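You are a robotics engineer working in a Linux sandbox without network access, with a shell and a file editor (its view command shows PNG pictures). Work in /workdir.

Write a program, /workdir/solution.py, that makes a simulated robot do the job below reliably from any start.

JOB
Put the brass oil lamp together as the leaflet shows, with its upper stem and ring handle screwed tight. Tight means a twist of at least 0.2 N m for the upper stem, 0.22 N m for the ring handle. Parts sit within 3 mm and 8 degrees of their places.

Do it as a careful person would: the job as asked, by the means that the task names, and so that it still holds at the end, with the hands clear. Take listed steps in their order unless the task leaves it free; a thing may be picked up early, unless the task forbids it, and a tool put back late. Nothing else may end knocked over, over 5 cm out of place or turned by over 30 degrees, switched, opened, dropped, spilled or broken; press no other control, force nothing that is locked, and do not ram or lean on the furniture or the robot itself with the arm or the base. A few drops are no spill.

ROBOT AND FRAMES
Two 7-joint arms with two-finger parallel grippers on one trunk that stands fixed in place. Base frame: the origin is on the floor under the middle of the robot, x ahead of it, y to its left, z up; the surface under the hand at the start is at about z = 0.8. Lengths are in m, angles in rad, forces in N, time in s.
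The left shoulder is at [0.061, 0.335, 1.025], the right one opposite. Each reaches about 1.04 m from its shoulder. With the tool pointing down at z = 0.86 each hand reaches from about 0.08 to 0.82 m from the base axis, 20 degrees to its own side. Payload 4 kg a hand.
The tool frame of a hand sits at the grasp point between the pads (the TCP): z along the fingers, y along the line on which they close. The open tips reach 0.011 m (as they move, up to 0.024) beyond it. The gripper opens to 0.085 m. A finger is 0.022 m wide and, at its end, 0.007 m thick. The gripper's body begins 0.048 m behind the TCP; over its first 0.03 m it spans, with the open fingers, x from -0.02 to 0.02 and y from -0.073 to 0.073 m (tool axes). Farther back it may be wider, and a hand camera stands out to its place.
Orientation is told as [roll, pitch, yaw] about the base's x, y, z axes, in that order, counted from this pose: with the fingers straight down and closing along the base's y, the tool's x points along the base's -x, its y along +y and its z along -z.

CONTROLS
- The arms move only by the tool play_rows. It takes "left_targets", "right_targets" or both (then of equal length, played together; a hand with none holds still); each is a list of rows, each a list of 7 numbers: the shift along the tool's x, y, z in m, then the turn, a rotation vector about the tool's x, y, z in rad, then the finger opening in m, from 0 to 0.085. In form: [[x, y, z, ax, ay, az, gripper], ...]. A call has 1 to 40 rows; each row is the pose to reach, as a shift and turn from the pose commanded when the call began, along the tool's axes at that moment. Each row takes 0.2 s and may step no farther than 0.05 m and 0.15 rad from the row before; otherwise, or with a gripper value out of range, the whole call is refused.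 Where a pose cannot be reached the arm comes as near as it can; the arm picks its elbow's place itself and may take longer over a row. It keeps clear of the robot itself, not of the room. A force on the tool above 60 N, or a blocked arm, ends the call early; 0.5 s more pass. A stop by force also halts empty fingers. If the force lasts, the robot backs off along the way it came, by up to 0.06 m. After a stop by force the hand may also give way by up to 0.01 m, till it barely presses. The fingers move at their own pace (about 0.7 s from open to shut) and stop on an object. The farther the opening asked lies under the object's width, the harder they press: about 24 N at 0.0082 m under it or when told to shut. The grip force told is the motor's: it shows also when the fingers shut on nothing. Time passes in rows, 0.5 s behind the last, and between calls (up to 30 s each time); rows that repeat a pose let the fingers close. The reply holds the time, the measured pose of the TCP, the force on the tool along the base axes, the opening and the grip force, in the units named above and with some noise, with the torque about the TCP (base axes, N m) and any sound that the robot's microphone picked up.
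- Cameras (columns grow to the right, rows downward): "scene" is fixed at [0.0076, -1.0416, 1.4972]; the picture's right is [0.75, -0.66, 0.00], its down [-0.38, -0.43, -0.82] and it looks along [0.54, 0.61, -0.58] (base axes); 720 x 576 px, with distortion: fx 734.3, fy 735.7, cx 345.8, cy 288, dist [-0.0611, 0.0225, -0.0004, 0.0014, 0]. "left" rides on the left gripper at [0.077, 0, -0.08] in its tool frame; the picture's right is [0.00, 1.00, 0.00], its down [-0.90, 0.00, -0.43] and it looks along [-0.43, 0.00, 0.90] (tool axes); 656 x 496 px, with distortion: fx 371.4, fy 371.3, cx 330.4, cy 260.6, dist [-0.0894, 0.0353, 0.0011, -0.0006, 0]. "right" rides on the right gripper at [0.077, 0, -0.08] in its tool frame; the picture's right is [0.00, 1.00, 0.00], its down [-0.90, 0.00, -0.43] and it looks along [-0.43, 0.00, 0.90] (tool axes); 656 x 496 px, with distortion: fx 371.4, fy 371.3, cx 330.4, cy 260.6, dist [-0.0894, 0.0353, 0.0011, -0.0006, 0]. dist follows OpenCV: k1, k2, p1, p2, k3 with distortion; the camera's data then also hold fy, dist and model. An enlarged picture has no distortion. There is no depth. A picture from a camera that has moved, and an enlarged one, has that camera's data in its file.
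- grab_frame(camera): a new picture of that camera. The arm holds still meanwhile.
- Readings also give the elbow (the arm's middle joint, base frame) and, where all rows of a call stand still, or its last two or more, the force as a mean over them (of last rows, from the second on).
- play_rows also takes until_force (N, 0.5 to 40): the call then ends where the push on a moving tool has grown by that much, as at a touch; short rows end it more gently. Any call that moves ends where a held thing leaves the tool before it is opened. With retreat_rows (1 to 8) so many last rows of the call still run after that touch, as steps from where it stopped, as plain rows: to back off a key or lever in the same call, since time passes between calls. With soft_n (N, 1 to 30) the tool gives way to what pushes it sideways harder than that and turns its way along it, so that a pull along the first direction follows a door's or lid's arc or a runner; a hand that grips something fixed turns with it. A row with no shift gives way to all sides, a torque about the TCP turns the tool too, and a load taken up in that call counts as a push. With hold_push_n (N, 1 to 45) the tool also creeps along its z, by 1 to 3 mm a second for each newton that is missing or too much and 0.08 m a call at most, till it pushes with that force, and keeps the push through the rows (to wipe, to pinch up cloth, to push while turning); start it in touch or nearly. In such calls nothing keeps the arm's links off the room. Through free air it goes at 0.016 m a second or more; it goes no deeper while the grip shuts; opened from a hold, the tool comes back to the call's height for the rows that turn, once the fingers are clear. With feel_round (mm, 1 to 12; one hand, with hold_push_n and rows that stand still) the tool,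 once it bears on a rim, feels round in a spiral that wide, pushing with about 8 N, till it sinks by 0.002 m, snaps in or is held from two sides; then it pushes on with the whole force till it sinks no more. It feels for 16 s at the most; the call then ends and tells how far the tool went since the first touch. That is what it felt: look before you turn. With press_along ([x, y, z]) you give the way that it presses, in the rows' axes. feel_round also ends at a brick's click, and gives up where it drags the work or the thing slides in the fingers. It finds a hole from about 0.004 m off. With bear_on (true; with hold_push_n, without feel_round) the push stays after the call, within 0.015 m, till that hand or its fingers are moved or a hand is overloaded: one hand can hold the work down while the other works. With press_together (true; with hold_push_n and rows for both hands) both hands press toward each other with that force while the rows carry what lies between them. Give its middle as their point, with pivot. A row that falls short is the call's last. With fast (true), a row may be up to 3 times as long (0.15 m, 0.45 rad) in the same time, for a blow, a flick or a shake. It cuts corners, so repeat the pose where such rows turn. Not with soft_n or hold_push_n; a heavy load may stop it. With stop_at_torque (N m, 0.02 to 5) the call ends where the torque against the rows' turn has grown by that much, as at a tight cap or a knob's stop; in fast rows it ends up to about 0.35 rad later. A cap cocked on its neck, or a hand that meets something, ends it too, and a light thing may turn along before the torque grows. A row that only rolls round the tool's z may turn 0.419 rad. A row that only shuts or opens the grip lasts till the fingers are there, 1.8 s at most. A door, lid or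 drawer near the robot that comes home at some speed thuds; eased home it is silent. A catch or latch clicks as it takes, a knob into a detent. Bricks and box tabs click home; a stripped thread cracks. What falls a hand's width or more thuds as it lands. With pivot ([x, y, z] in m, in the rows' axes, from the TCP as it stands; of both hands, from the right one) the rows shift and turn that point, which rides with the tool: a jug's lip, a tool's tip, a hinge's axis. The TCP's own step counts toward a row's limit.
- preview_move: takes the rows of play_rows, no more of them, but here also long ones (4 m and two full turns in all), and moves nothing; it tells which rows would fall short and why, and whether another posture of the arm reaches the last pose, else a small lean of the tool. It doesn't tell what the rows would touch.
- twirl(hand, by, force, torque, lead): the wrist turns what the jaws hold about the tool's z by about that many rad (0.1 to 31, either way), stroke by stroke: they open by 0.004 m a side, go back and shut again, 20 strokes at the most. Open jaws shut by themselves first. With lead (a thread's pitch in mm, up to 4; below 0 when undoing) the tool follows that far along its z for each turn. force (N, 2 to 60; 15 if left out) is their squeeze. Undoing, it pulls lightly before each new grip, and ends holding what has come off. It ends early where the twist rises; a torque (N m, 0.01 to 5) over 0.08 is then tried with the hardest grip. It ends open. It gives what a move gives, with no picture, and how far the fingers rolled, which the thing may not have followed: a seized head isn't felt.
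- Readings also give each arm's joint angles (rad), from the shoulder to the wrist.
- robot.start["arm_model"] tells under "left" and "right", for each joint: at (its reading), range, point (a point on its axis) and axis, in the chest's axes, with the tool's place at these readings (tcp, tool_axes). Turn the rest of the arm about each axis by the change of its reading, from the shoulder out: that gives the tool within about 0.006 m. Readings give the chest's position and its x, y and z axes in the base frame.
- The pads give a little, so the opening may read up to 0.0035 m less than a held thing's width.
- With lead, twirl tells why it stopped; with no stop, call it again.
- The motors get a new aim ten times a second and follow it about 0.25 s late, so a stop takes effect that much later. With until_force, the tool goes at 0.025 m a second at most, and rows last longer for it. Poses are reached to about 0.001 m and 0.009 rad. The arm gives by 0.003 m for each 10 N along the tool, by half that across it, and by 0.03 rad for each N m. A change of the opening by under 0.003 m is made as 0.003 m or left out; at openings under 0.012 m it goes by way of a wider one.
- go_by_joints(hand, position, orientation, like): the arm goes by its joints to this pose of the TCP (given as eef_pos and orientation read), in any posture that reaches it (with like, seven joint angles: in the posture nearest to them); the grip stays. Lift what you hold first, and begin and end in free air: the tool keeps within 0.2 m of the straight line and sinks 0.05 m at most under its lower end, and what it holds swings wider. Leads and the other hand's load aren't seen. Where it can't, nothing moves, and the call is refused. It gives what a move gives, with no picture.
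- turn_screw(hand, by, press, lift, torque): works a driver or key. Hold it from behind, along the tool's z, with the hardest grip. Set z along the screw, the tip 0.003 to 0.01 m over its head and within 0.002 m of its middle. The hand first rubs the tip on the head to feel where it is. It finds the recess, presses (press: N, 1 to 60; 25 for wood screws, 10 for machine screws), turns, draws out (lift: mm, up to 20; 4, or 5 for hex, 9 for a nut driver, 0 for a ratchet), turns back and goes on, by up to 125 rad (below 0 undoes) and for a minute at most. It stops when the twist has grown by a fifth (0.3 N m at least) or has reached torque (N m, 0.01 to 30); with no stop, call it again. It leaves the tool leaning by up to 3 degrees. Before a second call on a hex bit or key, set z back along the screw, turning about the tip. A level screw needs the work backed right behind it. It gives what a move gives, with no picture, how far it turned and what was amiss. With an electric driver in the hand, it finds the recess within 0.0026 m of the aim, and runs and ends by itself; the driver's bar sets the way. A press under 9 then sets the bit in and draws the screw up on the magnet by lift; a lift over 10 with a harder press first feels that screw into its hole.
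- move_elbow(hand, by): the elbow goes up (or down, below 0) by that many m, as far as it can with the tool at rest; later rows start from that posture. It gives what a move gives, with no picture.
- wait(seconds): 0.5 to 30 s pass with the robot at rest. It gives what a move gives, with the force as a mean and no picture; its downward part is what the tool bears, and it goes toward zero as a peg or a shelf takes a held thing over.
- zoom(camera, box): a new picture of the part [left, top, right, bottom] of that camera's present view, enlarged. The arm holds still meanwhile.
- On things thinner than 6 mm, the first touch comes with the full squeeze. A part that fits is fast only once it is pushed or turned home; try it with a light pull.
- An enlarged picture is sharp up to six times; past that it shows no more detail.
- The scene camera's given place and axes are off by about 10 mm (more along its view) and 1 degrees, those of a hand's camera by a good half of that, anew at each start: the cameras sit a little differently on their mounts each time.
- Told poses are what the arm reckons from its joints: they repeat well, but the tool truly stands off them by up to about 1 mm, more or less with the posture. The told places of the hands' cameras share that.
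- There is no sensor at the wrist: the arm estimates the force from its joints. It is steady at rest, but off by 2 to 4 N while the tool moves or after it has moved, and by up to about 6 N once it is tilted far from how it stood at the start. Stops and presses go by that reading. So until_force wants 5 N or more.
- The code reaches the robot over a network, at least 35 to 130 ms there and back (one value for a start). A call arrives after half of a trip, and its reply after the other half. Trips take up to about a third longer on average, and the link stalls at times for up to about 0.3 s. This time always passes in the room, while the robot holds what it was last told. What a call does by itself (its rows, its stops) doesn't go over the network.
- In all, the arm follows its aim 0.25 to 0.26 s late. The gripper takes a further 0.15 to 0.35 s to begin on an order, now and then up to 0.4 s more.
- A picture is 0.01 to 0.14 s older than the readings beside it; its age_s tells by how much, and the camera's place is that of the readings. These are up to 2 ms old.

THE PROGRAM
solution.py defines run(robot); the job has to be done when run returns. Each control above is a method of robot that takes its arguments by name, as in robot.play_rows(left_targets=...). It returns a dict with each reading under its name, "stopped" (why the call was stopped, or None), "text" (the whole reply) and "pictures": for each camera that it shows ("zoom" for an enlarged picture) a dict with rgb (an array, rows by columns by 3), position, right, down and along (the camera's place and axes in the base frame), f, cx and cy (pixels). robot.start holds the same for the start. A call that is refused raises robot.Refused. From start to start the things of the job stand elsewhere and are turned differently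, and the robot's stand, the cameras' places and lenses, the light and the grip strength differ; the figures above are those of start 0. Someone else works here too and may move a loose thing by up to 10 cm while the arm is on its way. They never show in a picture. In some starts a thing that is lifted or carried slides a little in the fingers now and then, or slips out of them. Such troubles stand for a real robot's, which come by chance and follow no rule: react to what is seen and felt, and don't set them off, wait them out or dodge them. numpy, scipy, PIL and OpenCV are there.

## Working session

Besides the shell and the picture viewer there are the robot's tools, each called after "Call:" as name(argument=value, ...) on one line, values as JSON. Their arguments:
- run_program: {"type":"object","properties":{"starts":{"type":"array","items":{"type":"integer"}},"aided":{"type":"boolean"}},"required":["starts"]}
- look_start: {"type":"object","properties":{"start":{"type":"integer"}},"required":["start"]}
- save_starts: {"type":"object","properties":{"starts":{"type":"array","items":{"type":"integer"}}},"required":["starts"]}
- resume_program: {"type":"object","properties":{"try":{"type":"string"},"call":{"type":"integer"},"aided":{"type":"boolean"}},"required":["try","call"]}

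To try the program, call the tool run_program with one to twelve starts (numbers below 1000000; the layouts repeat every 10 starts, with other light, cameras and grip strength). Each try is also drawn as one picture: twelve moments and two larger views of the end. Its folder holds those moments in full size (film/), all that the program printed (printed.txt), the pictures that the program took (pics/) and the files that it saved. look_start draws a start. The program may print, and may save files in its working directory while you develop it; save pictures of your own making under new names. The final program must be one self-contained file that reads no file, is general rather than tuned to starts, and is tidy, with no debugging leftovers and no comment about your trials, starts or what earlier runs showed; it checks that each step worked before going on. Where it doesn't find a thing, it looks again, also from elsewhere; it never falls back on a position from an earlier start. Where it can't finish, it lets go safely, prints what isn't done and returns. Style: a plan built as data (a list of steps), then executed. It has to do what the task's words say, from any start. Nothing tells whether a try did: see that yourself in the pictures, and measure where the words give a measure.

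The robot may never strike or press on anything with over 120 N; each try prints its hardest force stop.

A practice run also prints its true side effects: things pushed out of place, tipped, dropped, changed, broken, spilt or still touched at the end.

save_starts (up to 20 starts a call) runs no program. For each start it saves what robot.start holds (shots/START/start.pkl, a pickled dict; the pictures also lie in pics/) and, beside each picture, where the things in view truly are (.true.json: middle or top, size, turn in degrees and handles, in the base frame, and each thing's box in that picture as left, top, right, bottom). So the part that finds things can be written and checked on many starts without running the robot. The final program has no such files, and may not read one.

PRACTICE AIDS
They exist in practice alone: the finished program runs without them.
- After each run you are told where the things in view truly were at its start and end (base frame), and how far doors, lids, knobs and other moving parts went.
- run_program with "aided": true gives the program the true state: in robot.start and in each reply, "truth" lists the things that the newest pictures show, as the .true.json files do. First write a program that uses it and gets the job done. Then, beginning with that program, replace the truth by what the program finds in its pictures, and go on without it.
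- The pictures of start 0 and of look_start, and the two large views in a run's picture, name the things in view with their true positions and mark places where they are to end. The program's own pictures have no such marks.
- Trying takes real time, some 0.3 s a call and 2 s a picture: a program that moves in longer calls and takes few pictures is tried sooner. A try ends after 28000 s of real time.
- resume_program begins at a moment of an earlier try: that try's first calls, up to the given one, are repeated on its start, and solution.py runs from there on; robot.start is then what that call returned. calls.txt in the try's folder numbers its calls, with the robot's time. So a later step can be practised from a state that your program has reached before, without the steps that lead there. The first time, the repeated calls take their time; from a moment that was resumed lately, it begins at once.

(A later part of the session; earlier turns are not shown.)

```bash
cd /workdir && cat src/n_handle.py
```

```text
# ---------------------------------------------------------------- measuring parts in the hand and on the lamp

SWELL = 0.3 * MM
IN_HAND = (1.5 * MM, 0.6 * MM, 1.5 * MM, 0.015, 0.1, 0.015)
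SEATED = (1.5 * MM, 1.5 * MM, 1.5 * MM, 0.04, 0.04, 0.05)
SLIDES = np.array([pose(rot(EY * turn), (x, 0, z)) for x, z, turn in itertools.product((-7 * MM, 0, 7 * MM), (0, 8 * MM), (-0.25, 0, 0.25))])


def standing(thing, shift=2.5 * MM, rise=1 * MM):
    """A guess at a thing that can only have shifted and turned on its spot."""
    return Guess(*thing.body, (shift, shift, rise, 1e-4, 1e-4, 0.1 if thing.kind.turns else 1e-4), swell=SWELL)


def twists(thing):
    """Poses to which a standing thing may have been turned."""
    turns = np.arange(0.15, np.pi / thing.kind.turns, 0.15) if thing.kind.turns else ()
    return [thing.T @ spin(side * turn) for turn in turns for side in (1, -1)]


def fit_again(guess, starts, views, others, drifts):
    """The guess, or one fitted from another of these starts that the pictures bear out clearly better."""
    best = guess
    for T in starts if guess.support < 0.5 else ():
        other = replace(guess, T=T)
        fit([other], views, others, (5, 3, 1.5, 0.8), drifts)
        best = other if other.support > max(best.support, guess.support + 0.08) and other.shown.sum() > 0.5 * guess.shown.sum() else best
    return best


def departure(before, thing, after):
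    """How far a thing's surface has gone from one pose to another, at the most."""
    points = thing.kind.shape.cloud(6 * MM)
    if not thing.kind.turns:
        after = after @ spin(-heading(inv(before) @ after))
    return np.linalg.norm(apply(after, points) - apply(before, points), axis=1).max()


def line_up(bench, thing, held, views):
    """Slides the lamp and the second camera to where two views show its larger parts; a thin rod alone is easily mistaken."""
    parts = [part for part in bench.things if part not in bench.loose and part.kind in (FOOT, PAN, FONT, LID, STEM, BAR)]
    guesses = [standing(part, 0.6 * MM, 0.7 * MM) for part in parts]
    others = bench.bodies([thing, *parts]) + fingers_in(views[0])
    _, drift, slid = fit([held, *guesses], views, others, (5, 3, 1.5, 0.8), (0.0, 2 * MM), 2 * MM)
    note("line up", slid / MM, drift / MM, [guess.support for guess in guesses])  # dev
    if any(guess.clear for guess in guesses):
        bench.slide_lamp(slid)
        views[1].T = shifted(views[1].T, -drift)


def sight(bench, arm, host, mouth):
    """Measures with both cameras how the held thing sits in the fingers and where its host stands.

    Gives the larger change, or None if the pictures don't show the thing.
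    """
    thing, stood = arm.load, host.T
    views = [zoom_on(eye, np.r_[thing.corners, mouth + 0.012 * np.r_[np.eye(3), -np.eye(3)]], 4 * MM) for eye in (arm, arm.other)]
    [keep(v, "sight", kind=thing.kind.name, T=thing.T, tool=arm.T, host=host.kind.name, H=host.T, others=[(t.kind.name, t.T) for t in bench.things if t not in (thing, host)]) for v in views]  # dev
    held, drifts = Guess(*thing.body, IN_HAND, arm.T, SWELL), (0.0, 1.5 * MM)
    if host.kind is not FONT:
        line_up(bench, thing, held, views)
    lamp, others = standing(host, 1 * MM, 0.7 * MM), bench.bodies([thing, host]) + fingers_in(views[0])
    fit([held, lamp], views, others, (4, 2.5, 1.5, 0.8, 0.5), drifts)
    if min(held.support, lamp.support) < 0.5:
        note("poor sight", held.borne / held.shown, lamp.borne / lamp.shown)  # dev
        held = fit_again(held, arm.T @ SLIDES @ arm.hold, views, [*others, host.body], drifts)
        lamp = fit_again(lamp, twists(host), views, [*others, (held.shape, held.T)], drifts)
        fit([held, lamp], views, others, (2.5, 1.5, 0.8, 0.5), drifts)
    D = inv(arm.T) @ held.T @ inv(thing.T) @ arm.T  # dev
    note("sight", thing.kind.name, held.borne / held.shown, D[:3, 3] / MM, rotvec(D[:3, :3]) / DEG, "lamp", lamp.borne / lamp.shown, (lamp.shown / MM).round(), (lamp.T - host.T)[:3, 3] / MM, heading(lamp.T @ inv(host.T)) / DEG)  # dev
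    if lamp.shown.sum() > 30 * MM and lamp.support < 0.3:
        check_seats(bench, {eye.hand: eye for eye in (arm, arm.other)}, [host])
        raise Trouble(f"the {host.kind.name} is not where it was")
    if not held.clear:
        return None
    stands = lamp.T if lamp.clear else host.T
    change = max(departure(thing.T, thing, held.T), departure(stood, host, stands))
    arm.hold, thing.T = inv(arm.T) @ held.T, held.T
    bench.slide_lamp((stands - host.T)[:3, 3])
    bench.move(host, stands)
    return change


def astray(bench, arms, things, views):
    """Measures the lamp in these views; gives the things that they don't show in their seats, with how much they show of each."""
    hosts, hands = [thing.host for thing in things], [arm.body for arm in arms.values()]
    shown = [thing for thing in dict.fromkeys([*bench.done.values(), *things]) if thing in things or (thing and thing in hosts)]
    bearers = [thing for thing in shown if thing in hosts or thing.kind in (FOOT, FONT, BAR)]

    def fitted():
        guesses = {thing: standing(thing, 0.4 * MM) if thing in bearers else Guess(*thing.body, SEATED, swell=SWELL) for thing in shown}
        slid = fit(list(guesses.values()), views, bench.bodies(shown) + hands, (4, 2.5, 1.5, 0.8), 1.5 * MM, 2.5 * MM)[-1]
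        note("slid", slid / MM)  # dev
        bench.slide_lamp(slid * any(guesses[thing].clear for thing in bearers))
        return guesses

    guesses = fitted()
    for thing in bearers:
        guess = fit_again(guesses[thing], twists(thing), views, bench.bodies([thing]) + hands, 1.5 * MM)
        if guess.clear and departure(thing.T, thing, guess.T) > 3 * MM:
            note("shoved", thing.kind.name, (guess.T - thing.T)[:3, 3] / MM, heading(guess.T @ inv(thing.T)) / DEG)  # dev
            bench.move(thing, guess.T)
            guesses = fitted()
    [keep(v, "check", others=[(t.kind.name, t.T) for t in bench.things], fitted=[(t.kind.name, g.T) for t, g in guesses.items()]) for v in views]  # dev
    doubtful = {}
    for thing, guess in guesses.items():
        off = apply(guess.T, thing.kind.shape.middle) - thing.middle
        note("check", thing.kind.name, guess.borne / guess.shown, (guess.shown / MM).round(), off / MM, rotvec(guess.T[:3, :3] @ thing.T[:3, :3].T) / DEG)  # dev
        if guess.clear and thing in bearers:
            bench.move(thing, guess.T)
        if thing in things and not (guess.clear and (thing in bearers or np.linalg.norm(off[:2]) < 4 * MM) and abs(off[2]) < 2.8 * MM):
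            doubtful[thing] = guess.shown.max()
    return doubtful


def check_seats(bench, arms, needed):
    """Checks that these parts sit on the lamp, and so do the loosely held ones in sight; looks closer where in doubt."""
    things = [thing for thing in bench.things if thing in needed or (thing.host and thing.kind in (WICK, BAR, SHADE))]
    views = [zoom_on(arm, np.concatenate([thing.corners for thing in things]), 15 * MM) for arm in arms.values()]
    sites = {thing: Site(thing.middle, thing.kind.shape.radius + 0.025, [thing.kind])
             for thing, shown in astray(bench, arms, things, views).items() if thing in needed or shown > 45 * MM}
    examine(bench, arms, list(sites.values()))
    for thing, site in sites.items():
        thing.lost = not site.views or bool(astray(bench, arms, [thing], site.views))
    lost = [thing.kind.name for thing in sites if thing.lost]
    if lost:
        raise Trouble(f"not in its seat: {', '.join(lost)}")


# ---------------------------------------------------------------- taking and putting down

def creep(arm, goal, pace, force):
    """Goes straight to a pose by so much a row; tells whether a touch stopped it."""
    return arm.line(goal, pace, until_force=force)


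def withdraw(arm):
    """Draws a hand straight out of a tight place: upward with its load, or else open and the way it came."""
    stance, arm.stance = arm.stance, None
    if stance and arm.load:
        arm.line(shifted(arm.T, (stance.above - arm.T)[2, 3] * UP), 0.008)
    elif stance:
        arm.fingers(stance.opening)
        arm.line(shifted(arm.T, (stance.back - stance.tool)[:3, 3]), 0.012)


def reach_round(bench, arm, thing, stance, eyes, rise):
    """Brings the open fingers round a thing, after a last look at it."""
    if not arm.other.stance:
        make_way(bench, arm.other)
    arm.fingers(stance.opening)
    travel(bench, arm, stance.q_back)
    arm.line(stance.back)
    guess, views = standing(thing, rise=rise), [zoom_on(eye, thing.corners) for eye in eyes]
    [keep(v, "close", kind=thing.kind.name, T=thing.T) for v in views]  # dev
    guess.slack = (*guess.slack[:5], 0.1 if thing.kind.turns or thing.T[2, 2] < 0.99 else 1e-4)
    fit([guess], views, bench.bodies([thing]) + fingers_in(views[0]), (4, 2.5, 1.5, 0.8), (0.0, 1.5 * MM)[:len(views)])
    change, moved = guess.T @ inv(thing.T), departure(thing.T, thing, guess.T)
    note("pick", thing.kind.name, arm.hand, guess.borne / guess.shown, (guess.shown / MM).round(), (apply(change, thing.middle) - thing.middle) / MM, heading(change) / DEG)  # dev
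    if guess.clear:
        bench.move(thing, guess.T)
    elif thing.host:
        check_seats(bench, {eye.hand: eye for eye in eyes}, [thing])
    else:
        thing.lost = True
    if not guess.clear or moved > 6 * MM:
        raise Trouble(f"the {thing.kind.name} is not where it was")
    arm.line(change @ stance.back)
    arm.stance = stance
    if creep(arm, change @ stance.tool, 5 * MM, 12):
        thing.lost = not thing.host
        raise Trouble(f"the fingers met something on the way to the {thing.kind.name}")


def put_straight_down(bench, arm):
    """Lowers what an arm holds till it touches something, and lets go."""
    start = arm.T
    creep(arm, shifted(start, (bench.table - arm.load.corners[:, 2].min()) * UP), 3 * MM, 7)
    arm.load = None
    arm.fingers(arm.gap + 10 * MM)
    arm.line(shifted(arm.T, (start - arm.T)[:3, 3]))


def pick(bench, transfer):
    arm, thing, stance = transfer.arm, transfer.thing, transfer.pick
    bench.tried.append((thing.kind, arm.hand, transfer.hold))
    reach_round(bench, arm, thing, stance, [arm], 0.2 * MM)
    arm.fingers(0)
    note("gripped", arm.gap / MM, transfer.width / MM, arm.read("finger_force"))  # dev
    if abs(arm.gap - transfer.width) > 4.5 * MM:
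        thing.lost = True
        raise Trouble(f"the fingers missed the {thing.kind.name}")
    arm.load, arm.hold = thing, inv(stance.tool) @ stance.part
    arm.origin, gap = arm.T @ arm.hold, arm.gap
    if arm.other.load is thing:
        arm.origin = arm.other.origin
        let_go(arm.other)
    withdraw(arm)
    if abs(arm.gap - gap) > 1.8 * MM:
        thing.lost = True
        put_straight_down(bench, arm)
        raise Trouble(f"the {thing.kind.name} has slid in the fingers")


def let_go(arm):
    arm.load = None
    withdraw(arm)


def glide(bench, arm, goal):
    """Carries a heavy load to a pose slowly, level and low, so that it does not swing; tells whether there was such a way."""
    space = Space(bench, arm)
    for rise in (0.0, 0.03, 0.06, 0.09):
        corners = [arm.T, *shifted(np.array([arm.T, goal]), rise * UP), goal]
        tools = np.concatenate([between(a, b, 6 * MM, 0.04) for a, b in zip(corners, corners[1:])])
        path = arm.chain.follow(arm.q, tools)
        if path is not None and np.isfinite(arm.chain.strain(path)).all() and space.room(path).min() > 6 * MM:
            note("glide", rise)  # dev
            arm.rows(tools)
            return True
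    return False


def carry(bench, arm, stance):
    make_way(bench, arm.other)
    if not (arm.load.kind is FOOT and glide(bench, arm, stance.above)):
        travel(bench, arm, stance.q_above)
        arm.line(stance.above)


def set_down(bench, arm, stance):
    """Carries the held thing to a place on the table, lowers it till it rests there and lets go."""
    carry(bench, arm, stance)
    arm.stance = stance
    creep(arm, shifted(stance.part @ inv(arm.hold), -1 * MM * UP), 2 * MM, 7)
    arm.load.T = stance.part
    let_go(arm)


def stance_with_load(bench, arm, goal):
    """The best way to put down at a goal what an arm holds, as it holds it; or None."""
    return Stances(bench, arm, arm.load, goal, inv(arm.hold)[None], [arm.gap]).best(0)


# ---------------------------------------------------------------- sliding a part into its seat

def poor_sight(tools):
    """A cost for tool poses whose camera looks upward, or along the line on which the other hand's camera looks."""
    along = tools[..., :3, :3] @ unit(-CAMERA[:3, 3])
    return ramp(np.abs(along[..., 1]), 0.65, 0.9) + 0.6 * ramp(along[..., 2], -0.1, 0.3)


def showing_pose(bench, arm, mouth):
    """The nearest free pose beside the present one at which the held thing does not hide mouth from the hand's camera."""
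    own = np.r_[apply(arm.hold, arm.load.kind.shape.cloud(3 * MM)), finger_shape(round(arm.gap / MM)).cloud(3 * MM)]
    ways = spin(np.arange(12) * np.pi / 6)[:, :3, 0]
    space = Space(bench, arm)
    for T in shifted(arm.T, np.concatenate([[np.zeros(3)], *(ways * r for r in np.arange(0.01, 0.09, 0.006))])):
        local = apply(inv(T), mouth) - CAMERA[:3, 3]
        if angle_between(own - CAMERA[:3, 3], local).min() * np.linalg.norm(local) > 11 * MM:
            path = arm.chain.follow(arm.q, between(arm.T, T, 0.015))
            if path is not None and space.room(path).min() > 5 * MM:
                return T
    return arm.T


def feel_for_mouth(arm):
    """Has a part that bears on the rim of its seat feel round for the way in; tells whether it sank."""
    height = arm.T[2, 3]
    arm.play(np.zeros((2, 6)), hold_push_n=5, feel_round=3, press_along=(-arm.T[2, :3]).tolist())
    note("felt", (arm.T[2, 3] - height) / MM)  # dev
    return arm.T[2, 3] < height - 2 * MM


def slide_in(arm, stance, tool, depth, short):
    """Lowers the held part by depth towards the tool pose at which it is seated, stopping short of it; tells whether it went in."""
    arm.line(shifted(tool, (depth + 10 * MM) * UP), 0.01)
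    arm.stance = stance
    arm.line(shifted(tool, (depth + 4 * MM) * UP), 2 * MM)
    note("over", (arm.T - tool)[:3, 3] / MM - (0, 0, depth / MM + 4))  # dev
    touched = creep(arm, shifted(tool, max(depth - 8 * MM, short) * UP), 1 * MM, 6)
    note("entry", touched, (arm.T - tool)[:3, 3] / MM - (0, 0, depth / MM))  # dev
    if touched and arm.load.kind is SHADE:
        keep(arm.other.zoom(arm.load.T[:3, 3], 0.03), "watch")  # dev
        touched = not feel_for_mouth(arm)
        tool = shifted(tool, (arm.T - tool)[:3, 3] * (1, 1, 0))
    if not touched and (arm.T - tool)[2, 3] > short + 1 * MM:
        touched = creep(arm, shifted(tool, short * UP), 3 * MM if depth > 20 * MM else 1 * MM, 10)
        note("slide", touched, (arm.T - tool)[:3, 3] / MM)  # dev
    keep(arm.other.zoom(arm.load.middle, 0.04), "watch")  # dev
    height = (arm.T - tool)[2, 3]
    return height < short + 4 * MM and not (touched and height > depth - 4 * MM)


# ---------------------------------------------------------------- screwing

PITCH, THREAD_TURNS, LONGEST_ROLL = 1.25 * MM, 4.0, 5.85


@dataclass
class Brace:
    """How the free hand holds the lamp from the side.

    grips: (place in mm, width in mm, heading from which the hand comes in degrees).
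    """
    kind: Kind
    grips: list


@dataclass
class Thread:
    """How a part is screwed. Lengths are in mm, twists in N m.

    width: what the pads hold; span: what the open fingers turn round; height: the TCP's over the part's underside;
    pace: the roll in each row while the part runs free; shaky: the turns during which it still has play on its thread.
    """
    width: float
    span: float
    height: float
    pace: float
    least_twist: float
    most_twist: float
    brace: Brace
    shaky: float = 0.0


class Winder:
    """A hand that stands over a threaded part with its open fingers round it, and follows it down to its seat."""

    def __init__(self, arm, thing, thread, seat):
        self.arm, self.thing, self.thread = arm, thing, thread
        self.axis, self.lowest = arm.T[:2, 3], seat[2] + thread.height * MM

    @property
    def turns_left(self):
        return THREAD_TURNS - self.thing.wound

    def roll_back(self, angles):
        """Rolls the open hand back and brings it over the part's middle again."""
        for angle in angles:
            self.arm.roll(-angle, 0.4)
        self.arm.line(pose(self.arm.T[:3, :3], (*self.axis, self.lowest + PITCH * max(self.turns_left, 0))))

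    def stroke(self, grip, by, pace, limit):
        """Grips, rolls clockwise (or back, if by is below 0) and opens again; tells whether a twist of limit stopped the roll."""
        arm = self.arm
        if arm.roll_left < min(by + 0.4, np.pi - 0.3):
            self.roll_back([np.pi])
        arm.fingers(grip)
        if abs(arm.gap - self.thread.width * MM) > 4.5 * MM:
            raise Trouble("the fingers have lost the part that they turn")
        start, left = arm.T, arm.roll_left
        stopped = arm.roll(min(by, left - 0.35), pace, stop_at_torque=limit)
        turned = left - arm.roll_left
        turned += wrap(heading(start @ inv(arm.T)) - turned)
        self.thing.wound += turned / (2 * np.pi)
        if abs(turned - np.pi) < 0.75:
            self.axis = (start + arm.T)[:2, 3] / 2
        moment, gap, force, z = arm.read("moment")[2], arm.gap, arm.read("finger_force"), arm.T[2, 3]  # dev
        arm.fingers(arm.stance.opening)
        note("wring", by, limit, stopped, turned, "twist", moment - arm.read("moment")[2], self.axis / MM, (z - self.lowest) / MM, "wound", self.thing.wound, gap / MM, force)  # dev
        spy(arm)  # dev
        return stopped

    def start_on(self):
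        """Gets past the shaky turns in the fewest strokes and with the hardest grip, since a light touch sets the lamp rattling."""
        arm = self.arm
        for _ in range(4):
            if self.thing.wound < self.thread.shaky:
                self.roll_back(LONGEST_ROLL - arm.roll_left for _ in range(2) if arm.roll_left < LONGEST_ROLL - 0.15)
                note("left", arm.roll_left)  # dev
                self.stroke(0.0, LONGEST_ROLL, self.thread.pace, self.thread.most_twist)

    def ease(self):
        """Undoes the part by a quarter turn if it has been wound home before."""
        if self.turns_left < 0.3:
            self.thing.wound = THREAD_TURNS
            self.stroke(0.0, -np.pi / 2, 0.04, 2 * self.thread.most_twist)

    def holds(self, twist):
        """Gives a short turn with the hardest grip; tells whether the part stood up to this twist."""
        return self.stroke(0.0, 0.6, 0.03, twist)

    def tighten(self):
        """Turns a seated part as tight as the pads can without harm; tells whether that is well over what is needed."""
        enough, most = self.thread.least_twist + 0.05, self.thread.most_twist
        return self.holds(enough) and (self.holds(most) or (self.turns_left < -0.15 and self.holds(enough)))

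    def wind_home(self):
        """Turns the part by half turns with a light grip till it seats, then tightens it; tells whether it got tight.

        The arm's estimate of the twist wanders, so a stop counts only near the thread's end or if it comes again and again.
        """
        thread, stalls = self.thread, 0
        for _ in range(24):
            before = self.turns_left
            stopped = self.stroke((thread.width - 3) * MM, np.pi, thread.pace, thread.least_twist + 0.05)
            stalls = stalls + 1 if before - self.turns_left < 0.05 else 0
            if (self.turns_left < (0.2 if stopped else -0.1) or stalls > 2) and self.tighten():
                return True
        return False


def bracing(bench, arm, brace, winding):
    """The best stance in which an arm can brace the lamp clear of a hand that rolls at the pose winding, or None."""
    thing, rows = bench.part(brace.kind), []
    for (place, width, side), tilt in itertools.product(brace.grips, (-45, -60, -75, 70, 80, 90, 100)):
        tips = tool_pose(np.multiply(place, MM), side * DEG + np.pi * (tilt > 0), tilt * DEG)
        rows.append((tips @ pose(p=(6 * MM - fingertip(width * MM)) * UP), width * MM, abs(abs(tilt) - 90) / 90 + abs(side) / 300))
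    holds = Holds(*map(np.array, zip(*rows)), look_alikes(thing.kind)).fitting(thing.kind)
    swept = np.concatenate([apply(winding @ turn, hand_corners(0.055)) for turn in spin(np.arange(72) * 5 * DEG)])
    holds = holds[hand_room(thing.T @ holds.poses, 0.04, swept) > 8 * MM]
    stances = Stances(bench, arm, thing, Goal(thing.T @ holds.turns, 0.0), holds.poses, holds.widths + 3 * MM)
    found = [replace(stance, cost=stance.cost + cost) for n, cost in enumerate(holds.costs) if (stance := stances.best(n))]
    return min(found, key=lambda stance: stance.cost, default=None)


def hold_still(bench, arm, brace):
    """Has a hand hold a part of the lamp so that it neither rattles nor turns along; tells whether there was a way to."""
    stance = bracing(bench, arm, brace, arm.other.T)
    note("steady", stance and (stance.cost, stance.tool[:3, 2], stance.tool[2, 0], stance.opening))  # dev
    if stance:
        reach_round(bench, arm, bench.part(brace.kind), stance, [arm], 0.2 * MM)
        arm.fingers(0)
        note("braced", arm.gap / MM, arm.read("finger_force"), arm.read("force"))  # dev
    return bool(stance)


def bar_skew(bench):
    """By how much the bar is turned from the nearest two of the font's arms."""
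    return wrap(4 * heading(bench.part(BAR).T @ inv(bench.part(FONT).T))) / 4


def line_up_bar(bench, arm):
    """Has the hand that holds the bar turn it in line with the font's arms."""
    bar, start = bench.part(BAR), arm.T
    note("skew", bar_skew(bench) / DEG)  # dev
    turns = spin(np.linspace(0, -bar_skew(bench), 2 + int(abs(bar_skew(bench)) / 0.03))[1:])
    arm.rows(bar.T @ turns @ inv(bar.T) @ start, until_force=8)
    bench.move(bar, bar.T @ spin(heading(arm.T @ inv(start))))
```

```bash
cd /workdir && cat src/p_steps.py src/q_run.py src/x_dev.py
```

```text
# ---------------------------------------------------------------- the steps

TRIMS = np.array([0, 7, 14, 21]) * MM
MEETINGS = np.array([(-0.02, 0.0, 0.36), (-0.02, 0.12, 0.3), (0.0, 0.16, 0.2)])
BAR_LEAD = 4 * DEG  # tightening the ring handle draws the bar round by about this much


def best_transfer(bench, arms, thing, holds, goals, best=None):
    """The best way for either arm to take a thing to one of these goals, if it is better than the one given."""
    for arm in sorted(arms.values(), key=lambda arm: -SIDE[arm.hand] * thing.middle[1]):
        best = plan_transfer(bench, arm, thing, holds, goals, best.cost - 0.3 if best else np.inf) or best
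    note("plan", thing.kind.name, len(holds.turns), len(goals), describe(best))  # dev
    return best


def put_away(bench, arm):
    """Puts down what an arm holds: where it came from or at a free place."""
    for goal in itertools.chain([Goal(arm.origin[None], 0.035)], table_goals(bench, arm.load)):
        stance = stance_with_load(bench, arm, goal)
        if stance:
            return set_down(bench, arm, stance)
    raise Trouble(f"there is no place to put down the {arm.load.kind.name}")


def set_aside(bench, arms, thing, trim=0.0):
    """Moves a thing to a free place, as upright as one grip can get it, and looks how it lies; tells whether there was a way."""
    goals, roomier = list(table_goals(bench, thing)), bench.trimmed(thing.middle, trim)
    transfer = best_transfer(roomier, arms, thing, edge_grasps() if thing.kind is SHADE else grasps(thing.kind, rough=True), goals)
    if thing.kind is not SHADE and (not transfer or transfer.place.part[2, 2] < 0.9):
        transfer = best_transfer(roomier, arms, thing, pinches(thing, 40 if trim else 12), goals, transfer)
    if transfer:
        pick(bench, transfer)
        set_down(bench, transfer.arm, transfer.place)
        find_again(bench, arms, thing)
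    return bool(transfer)


def plan_relay(bench, arms, shade, goal):
    """The best way for one hand to hold up a shade by its tab and for the other to take it on to a goal, or None."""
    by_tab, relays = edge_grasps()[edge_grasps().widths < 20 * MM], []
    for giver, meeting in itertools.product(arms.values(), MEETINGS):
        side = SIDE[giver.hand]
        poses = pose(rot(45 * DEG * side * EX), bench.spot + meeting * (1, side, 1)) @ YAWS
        first = plan_transfer(bench, giver, shade, by_tab, [Goal(poses, 0.0, lambda tools: 2 + 2 * side * tools[..., 1, 2])])
        if first:
            crowded = bench.with_clutter(np.r_[bench.clutter, Space.of_arm(giver, first.place.q_above, -0.01)])
            second = plan_transfer(crowded, giver.other, Thing(SHADE, first.place.part), grasps(SHADE), [goal])
            note("relay", meeting, describe(first), "||", describe(second))  # dev
            relays += [(first, replace(second, thing=shade))] if second else []
    return min(relays, key=lambda relay: relay[0].cost + relay[1].cost, default=None)


def hand_over(bench, first, second):
    pick(bench, first)
    carry(bench, first.arm, first.place)
    first.arm.stance = first.place
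    pick(bench, second)


def take(bench, arms, kind, goal):
    """Gets a part into a hand that can put it at a goal; gives that arm and its stance.

    Where no grip serves, the part is first laid down more handily, or its neighbours are moved away.
    A shade that has fallen flat cannot be stood up, so it is handed over.
    """
    for arm in (arm for arm in arms.values() if arm.load):
        stance = arm.load.kind is kind and stance_with_load(bench, arm, goal)
        if stance:
            return arm, stance
        put_away(bench, arm)
    for _ in range(4):
        things = sorted((thing for thing in bench.loose if thing.kind is kind), key=lambda thing: -thing.middle[2])
        if not things:
            raise Trouble(f"the {kind.name} is not to be seen")
        for thing in things:
            transfer = best_transfer(bench, arms, thing, grasps(kind), [goal])
            if transfer:
                pick(bench, transfer)
                return transfer.arm, transfer.place
        relay = kind is SHADE and plan_relay(bench, arms, things[0], goal)
        if relay:
            hand_over(bench, *relay)
            return relay[1].arm, relay[1].place
        away = {other: reach_of(other, things[0].middle) for other in bench.loose if other.kind not in (kind, FOOT, SHADE)}
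        neighbours = sorted((other for other in away if away[other] < 0.09), key=away.get)
        if not any(set_aside(bench, arms, thing, trim) for trim in TRIMS for thing in things + neighbours):
            break
    raise Trouble(f"there is no way to bring the {kind.name} to its place")


def stand(bench, arms, step):
    """Stands the foot where a hand can come straight down on the finished lamp."""
    foot = bench.part(FOOT)
    bench.spot = lamp_spot(bench, arms)
    note("spot", bench.spot / MM, foot.T[:3, 3] / MM, bench.edge)  # dev
    for arm in arms.values():
        choose_rest(bench, arm, bench.spot)
    for thing in bench.loose:
        if thing is not foot and reach_of(thing, bench.spot) < FOOT_ROOM and not set_aside(bench, arms, thing):
            raise Trouble(f"the {thing.kind.name} cannot be moved out of the foot's way")
    if np.linalg.norm(foot.T[:3, 3] - bench.spot) > 5 * MM:
        set_down(bench, *take(bench, arms, FOOT, Goal(shifted(YAWS, bench.spot), 0.035)))
    foot.T = pose(p=foot.T[:3, 3])
    check_seats(bench, arms, [foot])
    return foot


def seats(bench, step):
    """The poses in which a step's part may end."""
    host = bench.part(step.host)
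    turns = look_alikes(SHADE) if step.kind is SHADE else YAWS
    if step.kind is BAR:
        turns = spin(heading(bench.part(FONT).T) + BAR_LEAD - heading(host.T)) @ look_alikes(FONT)
    return host.T @ shifted(turns, np.array(step.seat) * MM)


def nearest_seat(bench, step, T):
    poses = seats(bench, step)
    return poses[np.argmax((poses[:, :3, :3] * T[:3, :3]).sum((1, 2)))]


def insert(bench, arm, stance, step):
    """Takes aim with the part that is held over its seat and slides it in; where it meets the rim, it aims a little aside."""
    thing, depth, misses = arm.load, step.depth * MM, 0
    for _ in range(8):
        mouth = nearest_seat(bench, step, stance.part)[:3, 3] + depth * UP
        arm.line(showing_pose(bench, arm, mouth))
        change = sight(bench, arm, bench.part(step.host), mouth)
        if change is None:
            break
        if departure(stance.part, thing, stance.tool @ arm.hold) > 5 * MM:
            raise Trouble(f"the {thing.kind.name} has slid in the fingers")
        if change < 2.5 * MM:
            aside = 0.8 * MM * np.sqrt(misses) * rot(2.4 * misses * UP) @ EX
            if slide_in(arm, stance, shifted(nearest_seat(bench, step, stance.part), aside) @ inv(arm.hold), depth, step.short * MM):
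                return
            withdraw(arm)
            misses += 1
    put_away(bench, arm)
    raise Trouble(f"the {thing.kind.name} could not be brought into its seat")


def shade_hand(bench):
    return "left" if sum(thing.T[1, 3] for thing in bench.things if thing.kind is SHADE) > 0 else "right"


def far_slot_first(bench, T):
    """The look-alike of the bar's pose that has its second slot away from the shades' side, where either hand can fill it."""
    return T if T[1, 0] * SIDE[shade_hand(bench)] > 0 else T @ spin(np.pi)


def slot_reach(bench, arms, bars):
    """For each pose of the bar, a cost for how awkwardly the arm on the shades' side gets to its two slots."""
    arm = arms[shade_hand(bench)]
    tools = tool_pose([[(x, 0, 0.095)] for x in (SLOT_RADIUS, -SLOT_RADIUS)], np.array([90, -90]) * DEG, 30 * DEG)
    costs = arm.chain.postures((bars[:, None, None] @ tools).reshape(-1, 4, 4))[1].reshape(len(bars), 2, -1).min(2)
    note("slots", arm.hand, costs.ravel(), [heading(T) / DEG for T in bars])  # dev
    return 2 * np.minimum(costs, 3).sum(1)


def mount(bench, arms, step):
    """Slides a part over its rod or into its socket and lets it settle."""
    poses = seats(bench, step)
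    later = slot_reach(bench, arms, poses) if step.kind is BAR else 0.0
    arm, stance = take(bench, arms, step.kind, Goal(poses, (step.depth + 14) * MM, lambda tools: poor_sight(tools) + later))
    thing = arm.load
    carry(bench, arm, stance)
    with contextlib.suppress(Slip):
        insert(bench, arm, stance, step)
    seat = nearest_seat(bench, step, stance.part)
    thing.T, thing.host, thing.lost = far_slot_first(bench, seat) if step.kind is BAR else seat, bench.part(step.host), False
    let_go(arm)
    bench.done[step] = thing
    check_seats(bench, arms, [thing])
    return thing


def winding_stance(bench, arms, thing, thread):
    """The arm that best comes straight down on a threaded part while the other braces the lamp, and its stance."""
    hold, goal, options = pose(TOOL_DOWN, thread.height * MM * UP), Goal(thing.T @ look_alikes(thing.kind), 0.0), []
    for arm in arms.values():
        stance = Stances(bench, arm, thing, goal, hold[None], [thread.span * MM]).best(0)
        if stance:
            brace = bracing(bench, arm.other, thread.brace, stance.tool)
            note("screw", arm.hand, stance.cost, stance.q_back, "brace", brace and brace.cost)  # dev
            options.append((stance.cost + (0.5 * brace.cost if brace else 4), arm, stance))
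    if not options:
        raise Trouble(f"no hand can come down on the {thing.kind.name}")
    return min(options, key=lambda option: option[0])[1:]


def screw(bench, arms, step):
    """Screws a part that stands on its thread tight; the bar under the ring handle is kept in line meanwhile."""
    thing, thread = bench.part(step.kind), step.thread
    arm, stance = winding_stance(bench, arms, thing, thread)
    reach_round(bench, arm, thing, stance, [arm, arm.other], 2 * MM)
    start, seat = arm.T, apply(thing.host.T, np.array(step.seat) * MM)
    winder = Winder(arm, thing, thread, seat)
    try:
        winder.start_on()
        if hold_still(bench, arm.other, thread.brace) and thing.kind is RING:
            winder.ease()
            line_up_bar(bench, arm.other)
        tight = winder.wind_home()
    finally:
        turned = spin(heading(arm.T @ inv(start)) if thing.kind.turns else 0.0)
        thing.T = shifted(pose(thing.T[:3, :3]) @ turned, seat + PITCH * max(winder.turns_left, 0) * UP)
    withdraw(arm.other)
    withdraw(arm)
    if not tight:
        raise Trouble(f"the {thing.kind.name} does not get tight")
    check_seats(bench, arms, [thing])
    if thing.kind is RING and abs(bar_skew(bench)) > 7 * DEG:
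        raise Trouble("the bar is out of line")
    thing.kind is RING and note("skew", bar_skew(bench) / DEG)  # dev
    return thing


def finish(bench, arms, step):
    """Takes the hands away and checks the parts that nothing holds down."""
    for arm in arms.values():
        get_ready(bench, arm)
    check_seats(bench, arms, [thing for thing in bench.things if thing.kind in (WICK, BAR, RING, SHADE)])


@dataclass(eq=False)
class Step:
    """One thing to do. Lengths are in mm.

    seat: where the part ends in its host's frame; depth: how far it slides to get there; short: how high over it the fingers open.
    """
    action: callable
    kind: Kind = None
    host: Kind = None
    seat: tuple = None
    depth: float = 0.0
    short: float = 2.0
    thread: Thread = None

    def __str__(self):
        return self.action.__name__ + (f" the {self.kind.name}" if self.kind else "")


BY_A_CUP = Brace(FONT, [((58, 0, 29), 18, side) for side in range(-40, 41, 10)])
BY_A_SLOT = Brace(BAR, [((58, 0, 8), 24.4, 0), ((58, 12, 8), 10.6, 90), ((58, -12, 8), 10.6, -90)])

PLAN = [
    Step(stand, FOOT),
    Step(mount, BALUSTER, FOOT, (0, 0, 28), 144),
    Step(mount, PAN, FOOT, (0, 0, 66), 106),
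    Step(mount, BEAD, FOOT, (0, 0, 82), 90),
    Step(mount, FONT, FOOT, (0, 0, 100), 72),
    *[Step(mount, WICK, FONT, (x, y, 27.6), 12.4) for x, y in ((58, 0), (-58, 0), (0, 58), (0, -58))],
    Step(mount, LID, FOOT, (0, 0, 140), 32),
    Step(mount, STEM, FOOT, (0, 0, 165), 7, short=-1),
    Step(screw, STEM, seat=(0, 0, 160), thread=Thread(26, 26, 32, 0.4, least_twist=0.2, most_twist=0.42, brace=BY_A_CUP, shaky=1.55)),
    Step(mount, BAR, STEM, (0, 0, 40), 36),
    Step(mount, COLLAR, STEM, (0, 0, 54.2), 21.8),
    Step(mount, RING, STEM, (0, 0, 71.5), 4.5, short=-2.5),
    Step(screw, RING, seat=(0, 0, 66.2), thread=Thread(6.4, 36, 50, 0.08, least_twist=0.22, most_twist=0.38, brace=BY_A_SLOT)),
    *[Step(mount, SHADE, BAR, (x, 0, 3.2), 12.8) for x in (58, -58)],
    Step(finish),
]


# ---------------------------------------------------------------- carrying out the plan

ATTEMPTS = 7


def get_bearings(bench, arms, step):
    """Frees the hands from tight places, and looks for the parts that have gone astray or that a step needs."""
    for arm in arms.values():
        withdraw(arm)
    if bench.drop_lost() or step.kind in bench.missing:
        search(bench, arms)


def next_step(bench):
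    return next((step for step in PLAN if step not in bench.done), None)


def carry_out(bench, arms):
    """Does the steps in their order; after a setback it goes back to the first one that is not done."""
    setbacks = dict.fromkeys(PLAN, 0)
    while step := next_step(bench):
        try:
            get_bearings(bench, arms, step)
            step = next_step(bench)
            bench.done[step] = step.action(bench, arms, step)
            bench.tried.clear()
            checkpoint("s%d" % PLAN.index(step), (bench, arms))  # dev
        except Trouble as trouble:
            print(f"Setback ({step}): {trouble}")
            note("SETBACK", step, trouble), checkpoint("trouble", (bench, arms))  # dev
            setbacks[step] += 1
            if setbacks[step] == ATTEMPTS:
                raise


def give_up(bench, arms):
    """Puts down what the hands hold and takes them away."""
    for arm in arms.values():
        with contextlib.suppress(Trouble):
            withdraw(arm)
        for unload in (put_away, put_straight_down):
            with contextlib.suppress(Trouble):
                if arm.load:
                    unload(bench, arm)
        with contextlib.suppress(Trouble):
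            if arm.rest is not None:
                make_way(bench, arm)


def run(robot):
    robot = Recorder(robot)  # dev
    bench, readings = Bench(), dict(robot.start)
    arms = {hand: Arm(robot, hand, readings) for hand in HANDS}
    arms["left"].other, arms["right"].other = arms["right"], arms["left"]
    readings.pop("pictures")  # dev
    try:
        survey(bench, arms)
        checkpoint("survey", (bench, arms))  # dev
        carry_out(bench, arms)
        print("The lamp is together.")
    except Trouble as trouble:
        give_up(bench, arms)
        print(f"Gave up: {trouble}. Not done: {'; '.join(str(step) for step in PLAN if step not in bench.done)}.")


# ================================================================ development only
import pickle, time, os, sys, glob
np.seterr(all='ignore')
np.set_printoptions(precision=2, suppress=True, linewidth=200)
def keep(view, tag, **more):
    d = {k: v for k, v in view.__dict__.items() if k not in ("layers", "brass")}
    d["rgb"] = cv2.imencode(".png", view.rgb)[1]
    with open("views.pkl", "ab") as f:
        pickle.dump((tag, d, dict(more, call=Recorder.count)), f)
    return view
def _fmt(w):
    if isinstance(w, (float, np.floating)): return "%.2f" % w
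    if isinstance(w, (list, tuple)): return "(" + " ".join(map(_fmt, w)) + ")"
    return str(w)
def note(*words):
    with open("log.txt", "a") as f:
        print("#", Recorder.count, "cpu%.0f" % time.process_time(), *map(_fmt, words), file=f)
class Recorder:
    count = 0
    def __init__(self, robot):
        self.robot, self.Refused, self.start = robot, robot.Refused, robot.start
    def __getattr__(self, control):
        def call(**a):
            hand = a.get("hand") or a.get("camera") or ("left" if "left_targets" in a else "right")
            rows = a.get(hand + "_targets")
            opts = {k: (np.round(v, 3).tolist() if not isinstance(v, (str, bool)) else v) for k, v in a.items() if "targets" not in k and k not in ("hand", "camera", "like", "orientation")}
            what = f"{control} {hand[0]} " + (f"n{len(rows)} {np.array(rows[-1]) * (1000, 1000, 1000, 57.3, 57.3, 57.3, 1000)} " if rows else "") + str(opts or "")
            try:
                r = getattr(self.robot, control)(**a)
            except self.robot.Refused as e:
                print("R", what, "REFUSED", e, file=open("log.txt", "a")); raise
            Recorder.count += 1
            with open("log.txt", "a") as f:
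                if hand + "_eef_pos" in r:
                    g = lambda n: np.array(r[f"{hand}_{n}"])
                    print(Recorder.count, "t%.0f" % r["time"], what, "->", g("eef_pos") * 1000, "F", g("force").round(1), "M", g("moment"), "gap %.1f/%.0f" % (g("finger_gap") * 1000, g("finger_force")), (r["stopped"] or "").replace("the force on the tool changed by as much as was asked", "TOUCH").replace("; the commanded pose now lies on the row's line, as far along as the tool got", ""), file=f)
                    known = ("time:", "left_", "right_", "chest", "truth", "left joints allow", "right joints allow", "stopped in row")
                    rest = [l for l in r["text"].split("\n") if l.strip() and not l.startswith(known)]
                    if rest: print("    TEXT", " | ".join(rest)[:600], file=f)
                else:
                    print(Recorder.count, what, file=f)
            return r
        return call
class _P(pickle.Pickler):
    def persistent_id(self, o):
        if isinstance(o, Kind): return ("kind", o.name)
        if isinstance(o, Recorder): return ("robot",)
        if isinstance(o, Step): return ("step", PLAN.index(o))
        if isinstance(o, type) and o.__module__ == Kind.__module__: return ("class", o.__name__)
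    def reducer_override(self, o):
        if type(o).__module__ == Kind.__module__ and not isinstance(o, type) and not callable(o):
            return (object.__new__, (type(o),), {k: v for k, v in o.__dict__.items() if k not in ("layers", "brass", "pictures")})
        return NotImplemented
def checkpoint(name, state):
    note("CHECKPOINT", name)
    with open(f"state_{Recorder.count:04d}_{name}.pkl", "wb") as f:
        _P(f).dump(state)
def restore(path, robot):
    class U(pickle.Unpickler):
        def persistent_load(self, p):
            return robot if p[0] == "robot" else PLAN[p[1]] if p[0] == "step" else globals()[p[1]] if p[0] == "class" else next(k for k in KINDS if k.name == p[1])
    Recorder.count = int(os.path.basename(path).split("_")[1])
    out = U(open(path, "rb")).load()
    out[0].__dict__.setdefault("tried", []), out[0].__dict__.setdefault("unseated", [])
    for t in out[0].things: t.__dict__.setdefault("wound", 0.0)
    for a in out[1].values(): a.__dict__.setdefault("camera_slide", np.eye(4)), a.__dict__.setdefault("trail", []), a.__dict__.setdefault("shunned", [])
    return out
def describe(transfer):
    def one(st):
        z = st.tool[:3, 2]
        return 'tilt %.0f az %.0f camz %.2f open %.0f c %.2f' % (np.degrees(np.arccos(np.clip(-z[2], -1, 1))), np.degrees(np.arctan2(z[1], z[0])), st.tool[2, 0], st.opening * 1000, st.cost)
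    return transfer and '%s %.2f w%.0f | %s | %s' % (transfer.arm.hand, transfer.cost, transfer.width * 1000, one(transfer.pick), one(transfer.place))
def upgrade(bench, arms):
    """old pickles"""
    bench.done = {}
    for a in arms.values(): a.stance = a.origin = None
    for t in bench.things: t.host, t.lost = None, False
    for step in PLAN:
        c = [t for t in bench.things if t.kind is step.kind and getattr(t, "mounted", False)]
        if c and step.action is mount:
            t = min(c, key=lambda t: np.linalg.norm(t.T[:3, 3] - apply(bench.part(step.host).T, np.array(step.seat) * MM)))
            t.host = bench.part(step.host); bench.done[step] = t
            if t.kind is WICK: t.T = t.host.T @ pose(p=np.array(step.seat) * MM)
        elif c: bench.done[step] = c[0]
    return bench, arms
def spy(arm):
    """aided runs: the true turns of the lamp's parts"""
    if "truth" in arm.readings or getattr(spy, "on", False):
        arm.other.zoom(arm.T[:3, 3] - 0.05 * UP, 0.12)
        note("TRUE", *["%s %.0f z%.0f" % (t["name"].split()[-1], t["yaw"], t["centre"][2] * 1000) for t in arm.readings["truth"] if t["name"].split()[-1] in ("foot", "font", "stem", "bar", "handle", "lid", "holder")])
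```

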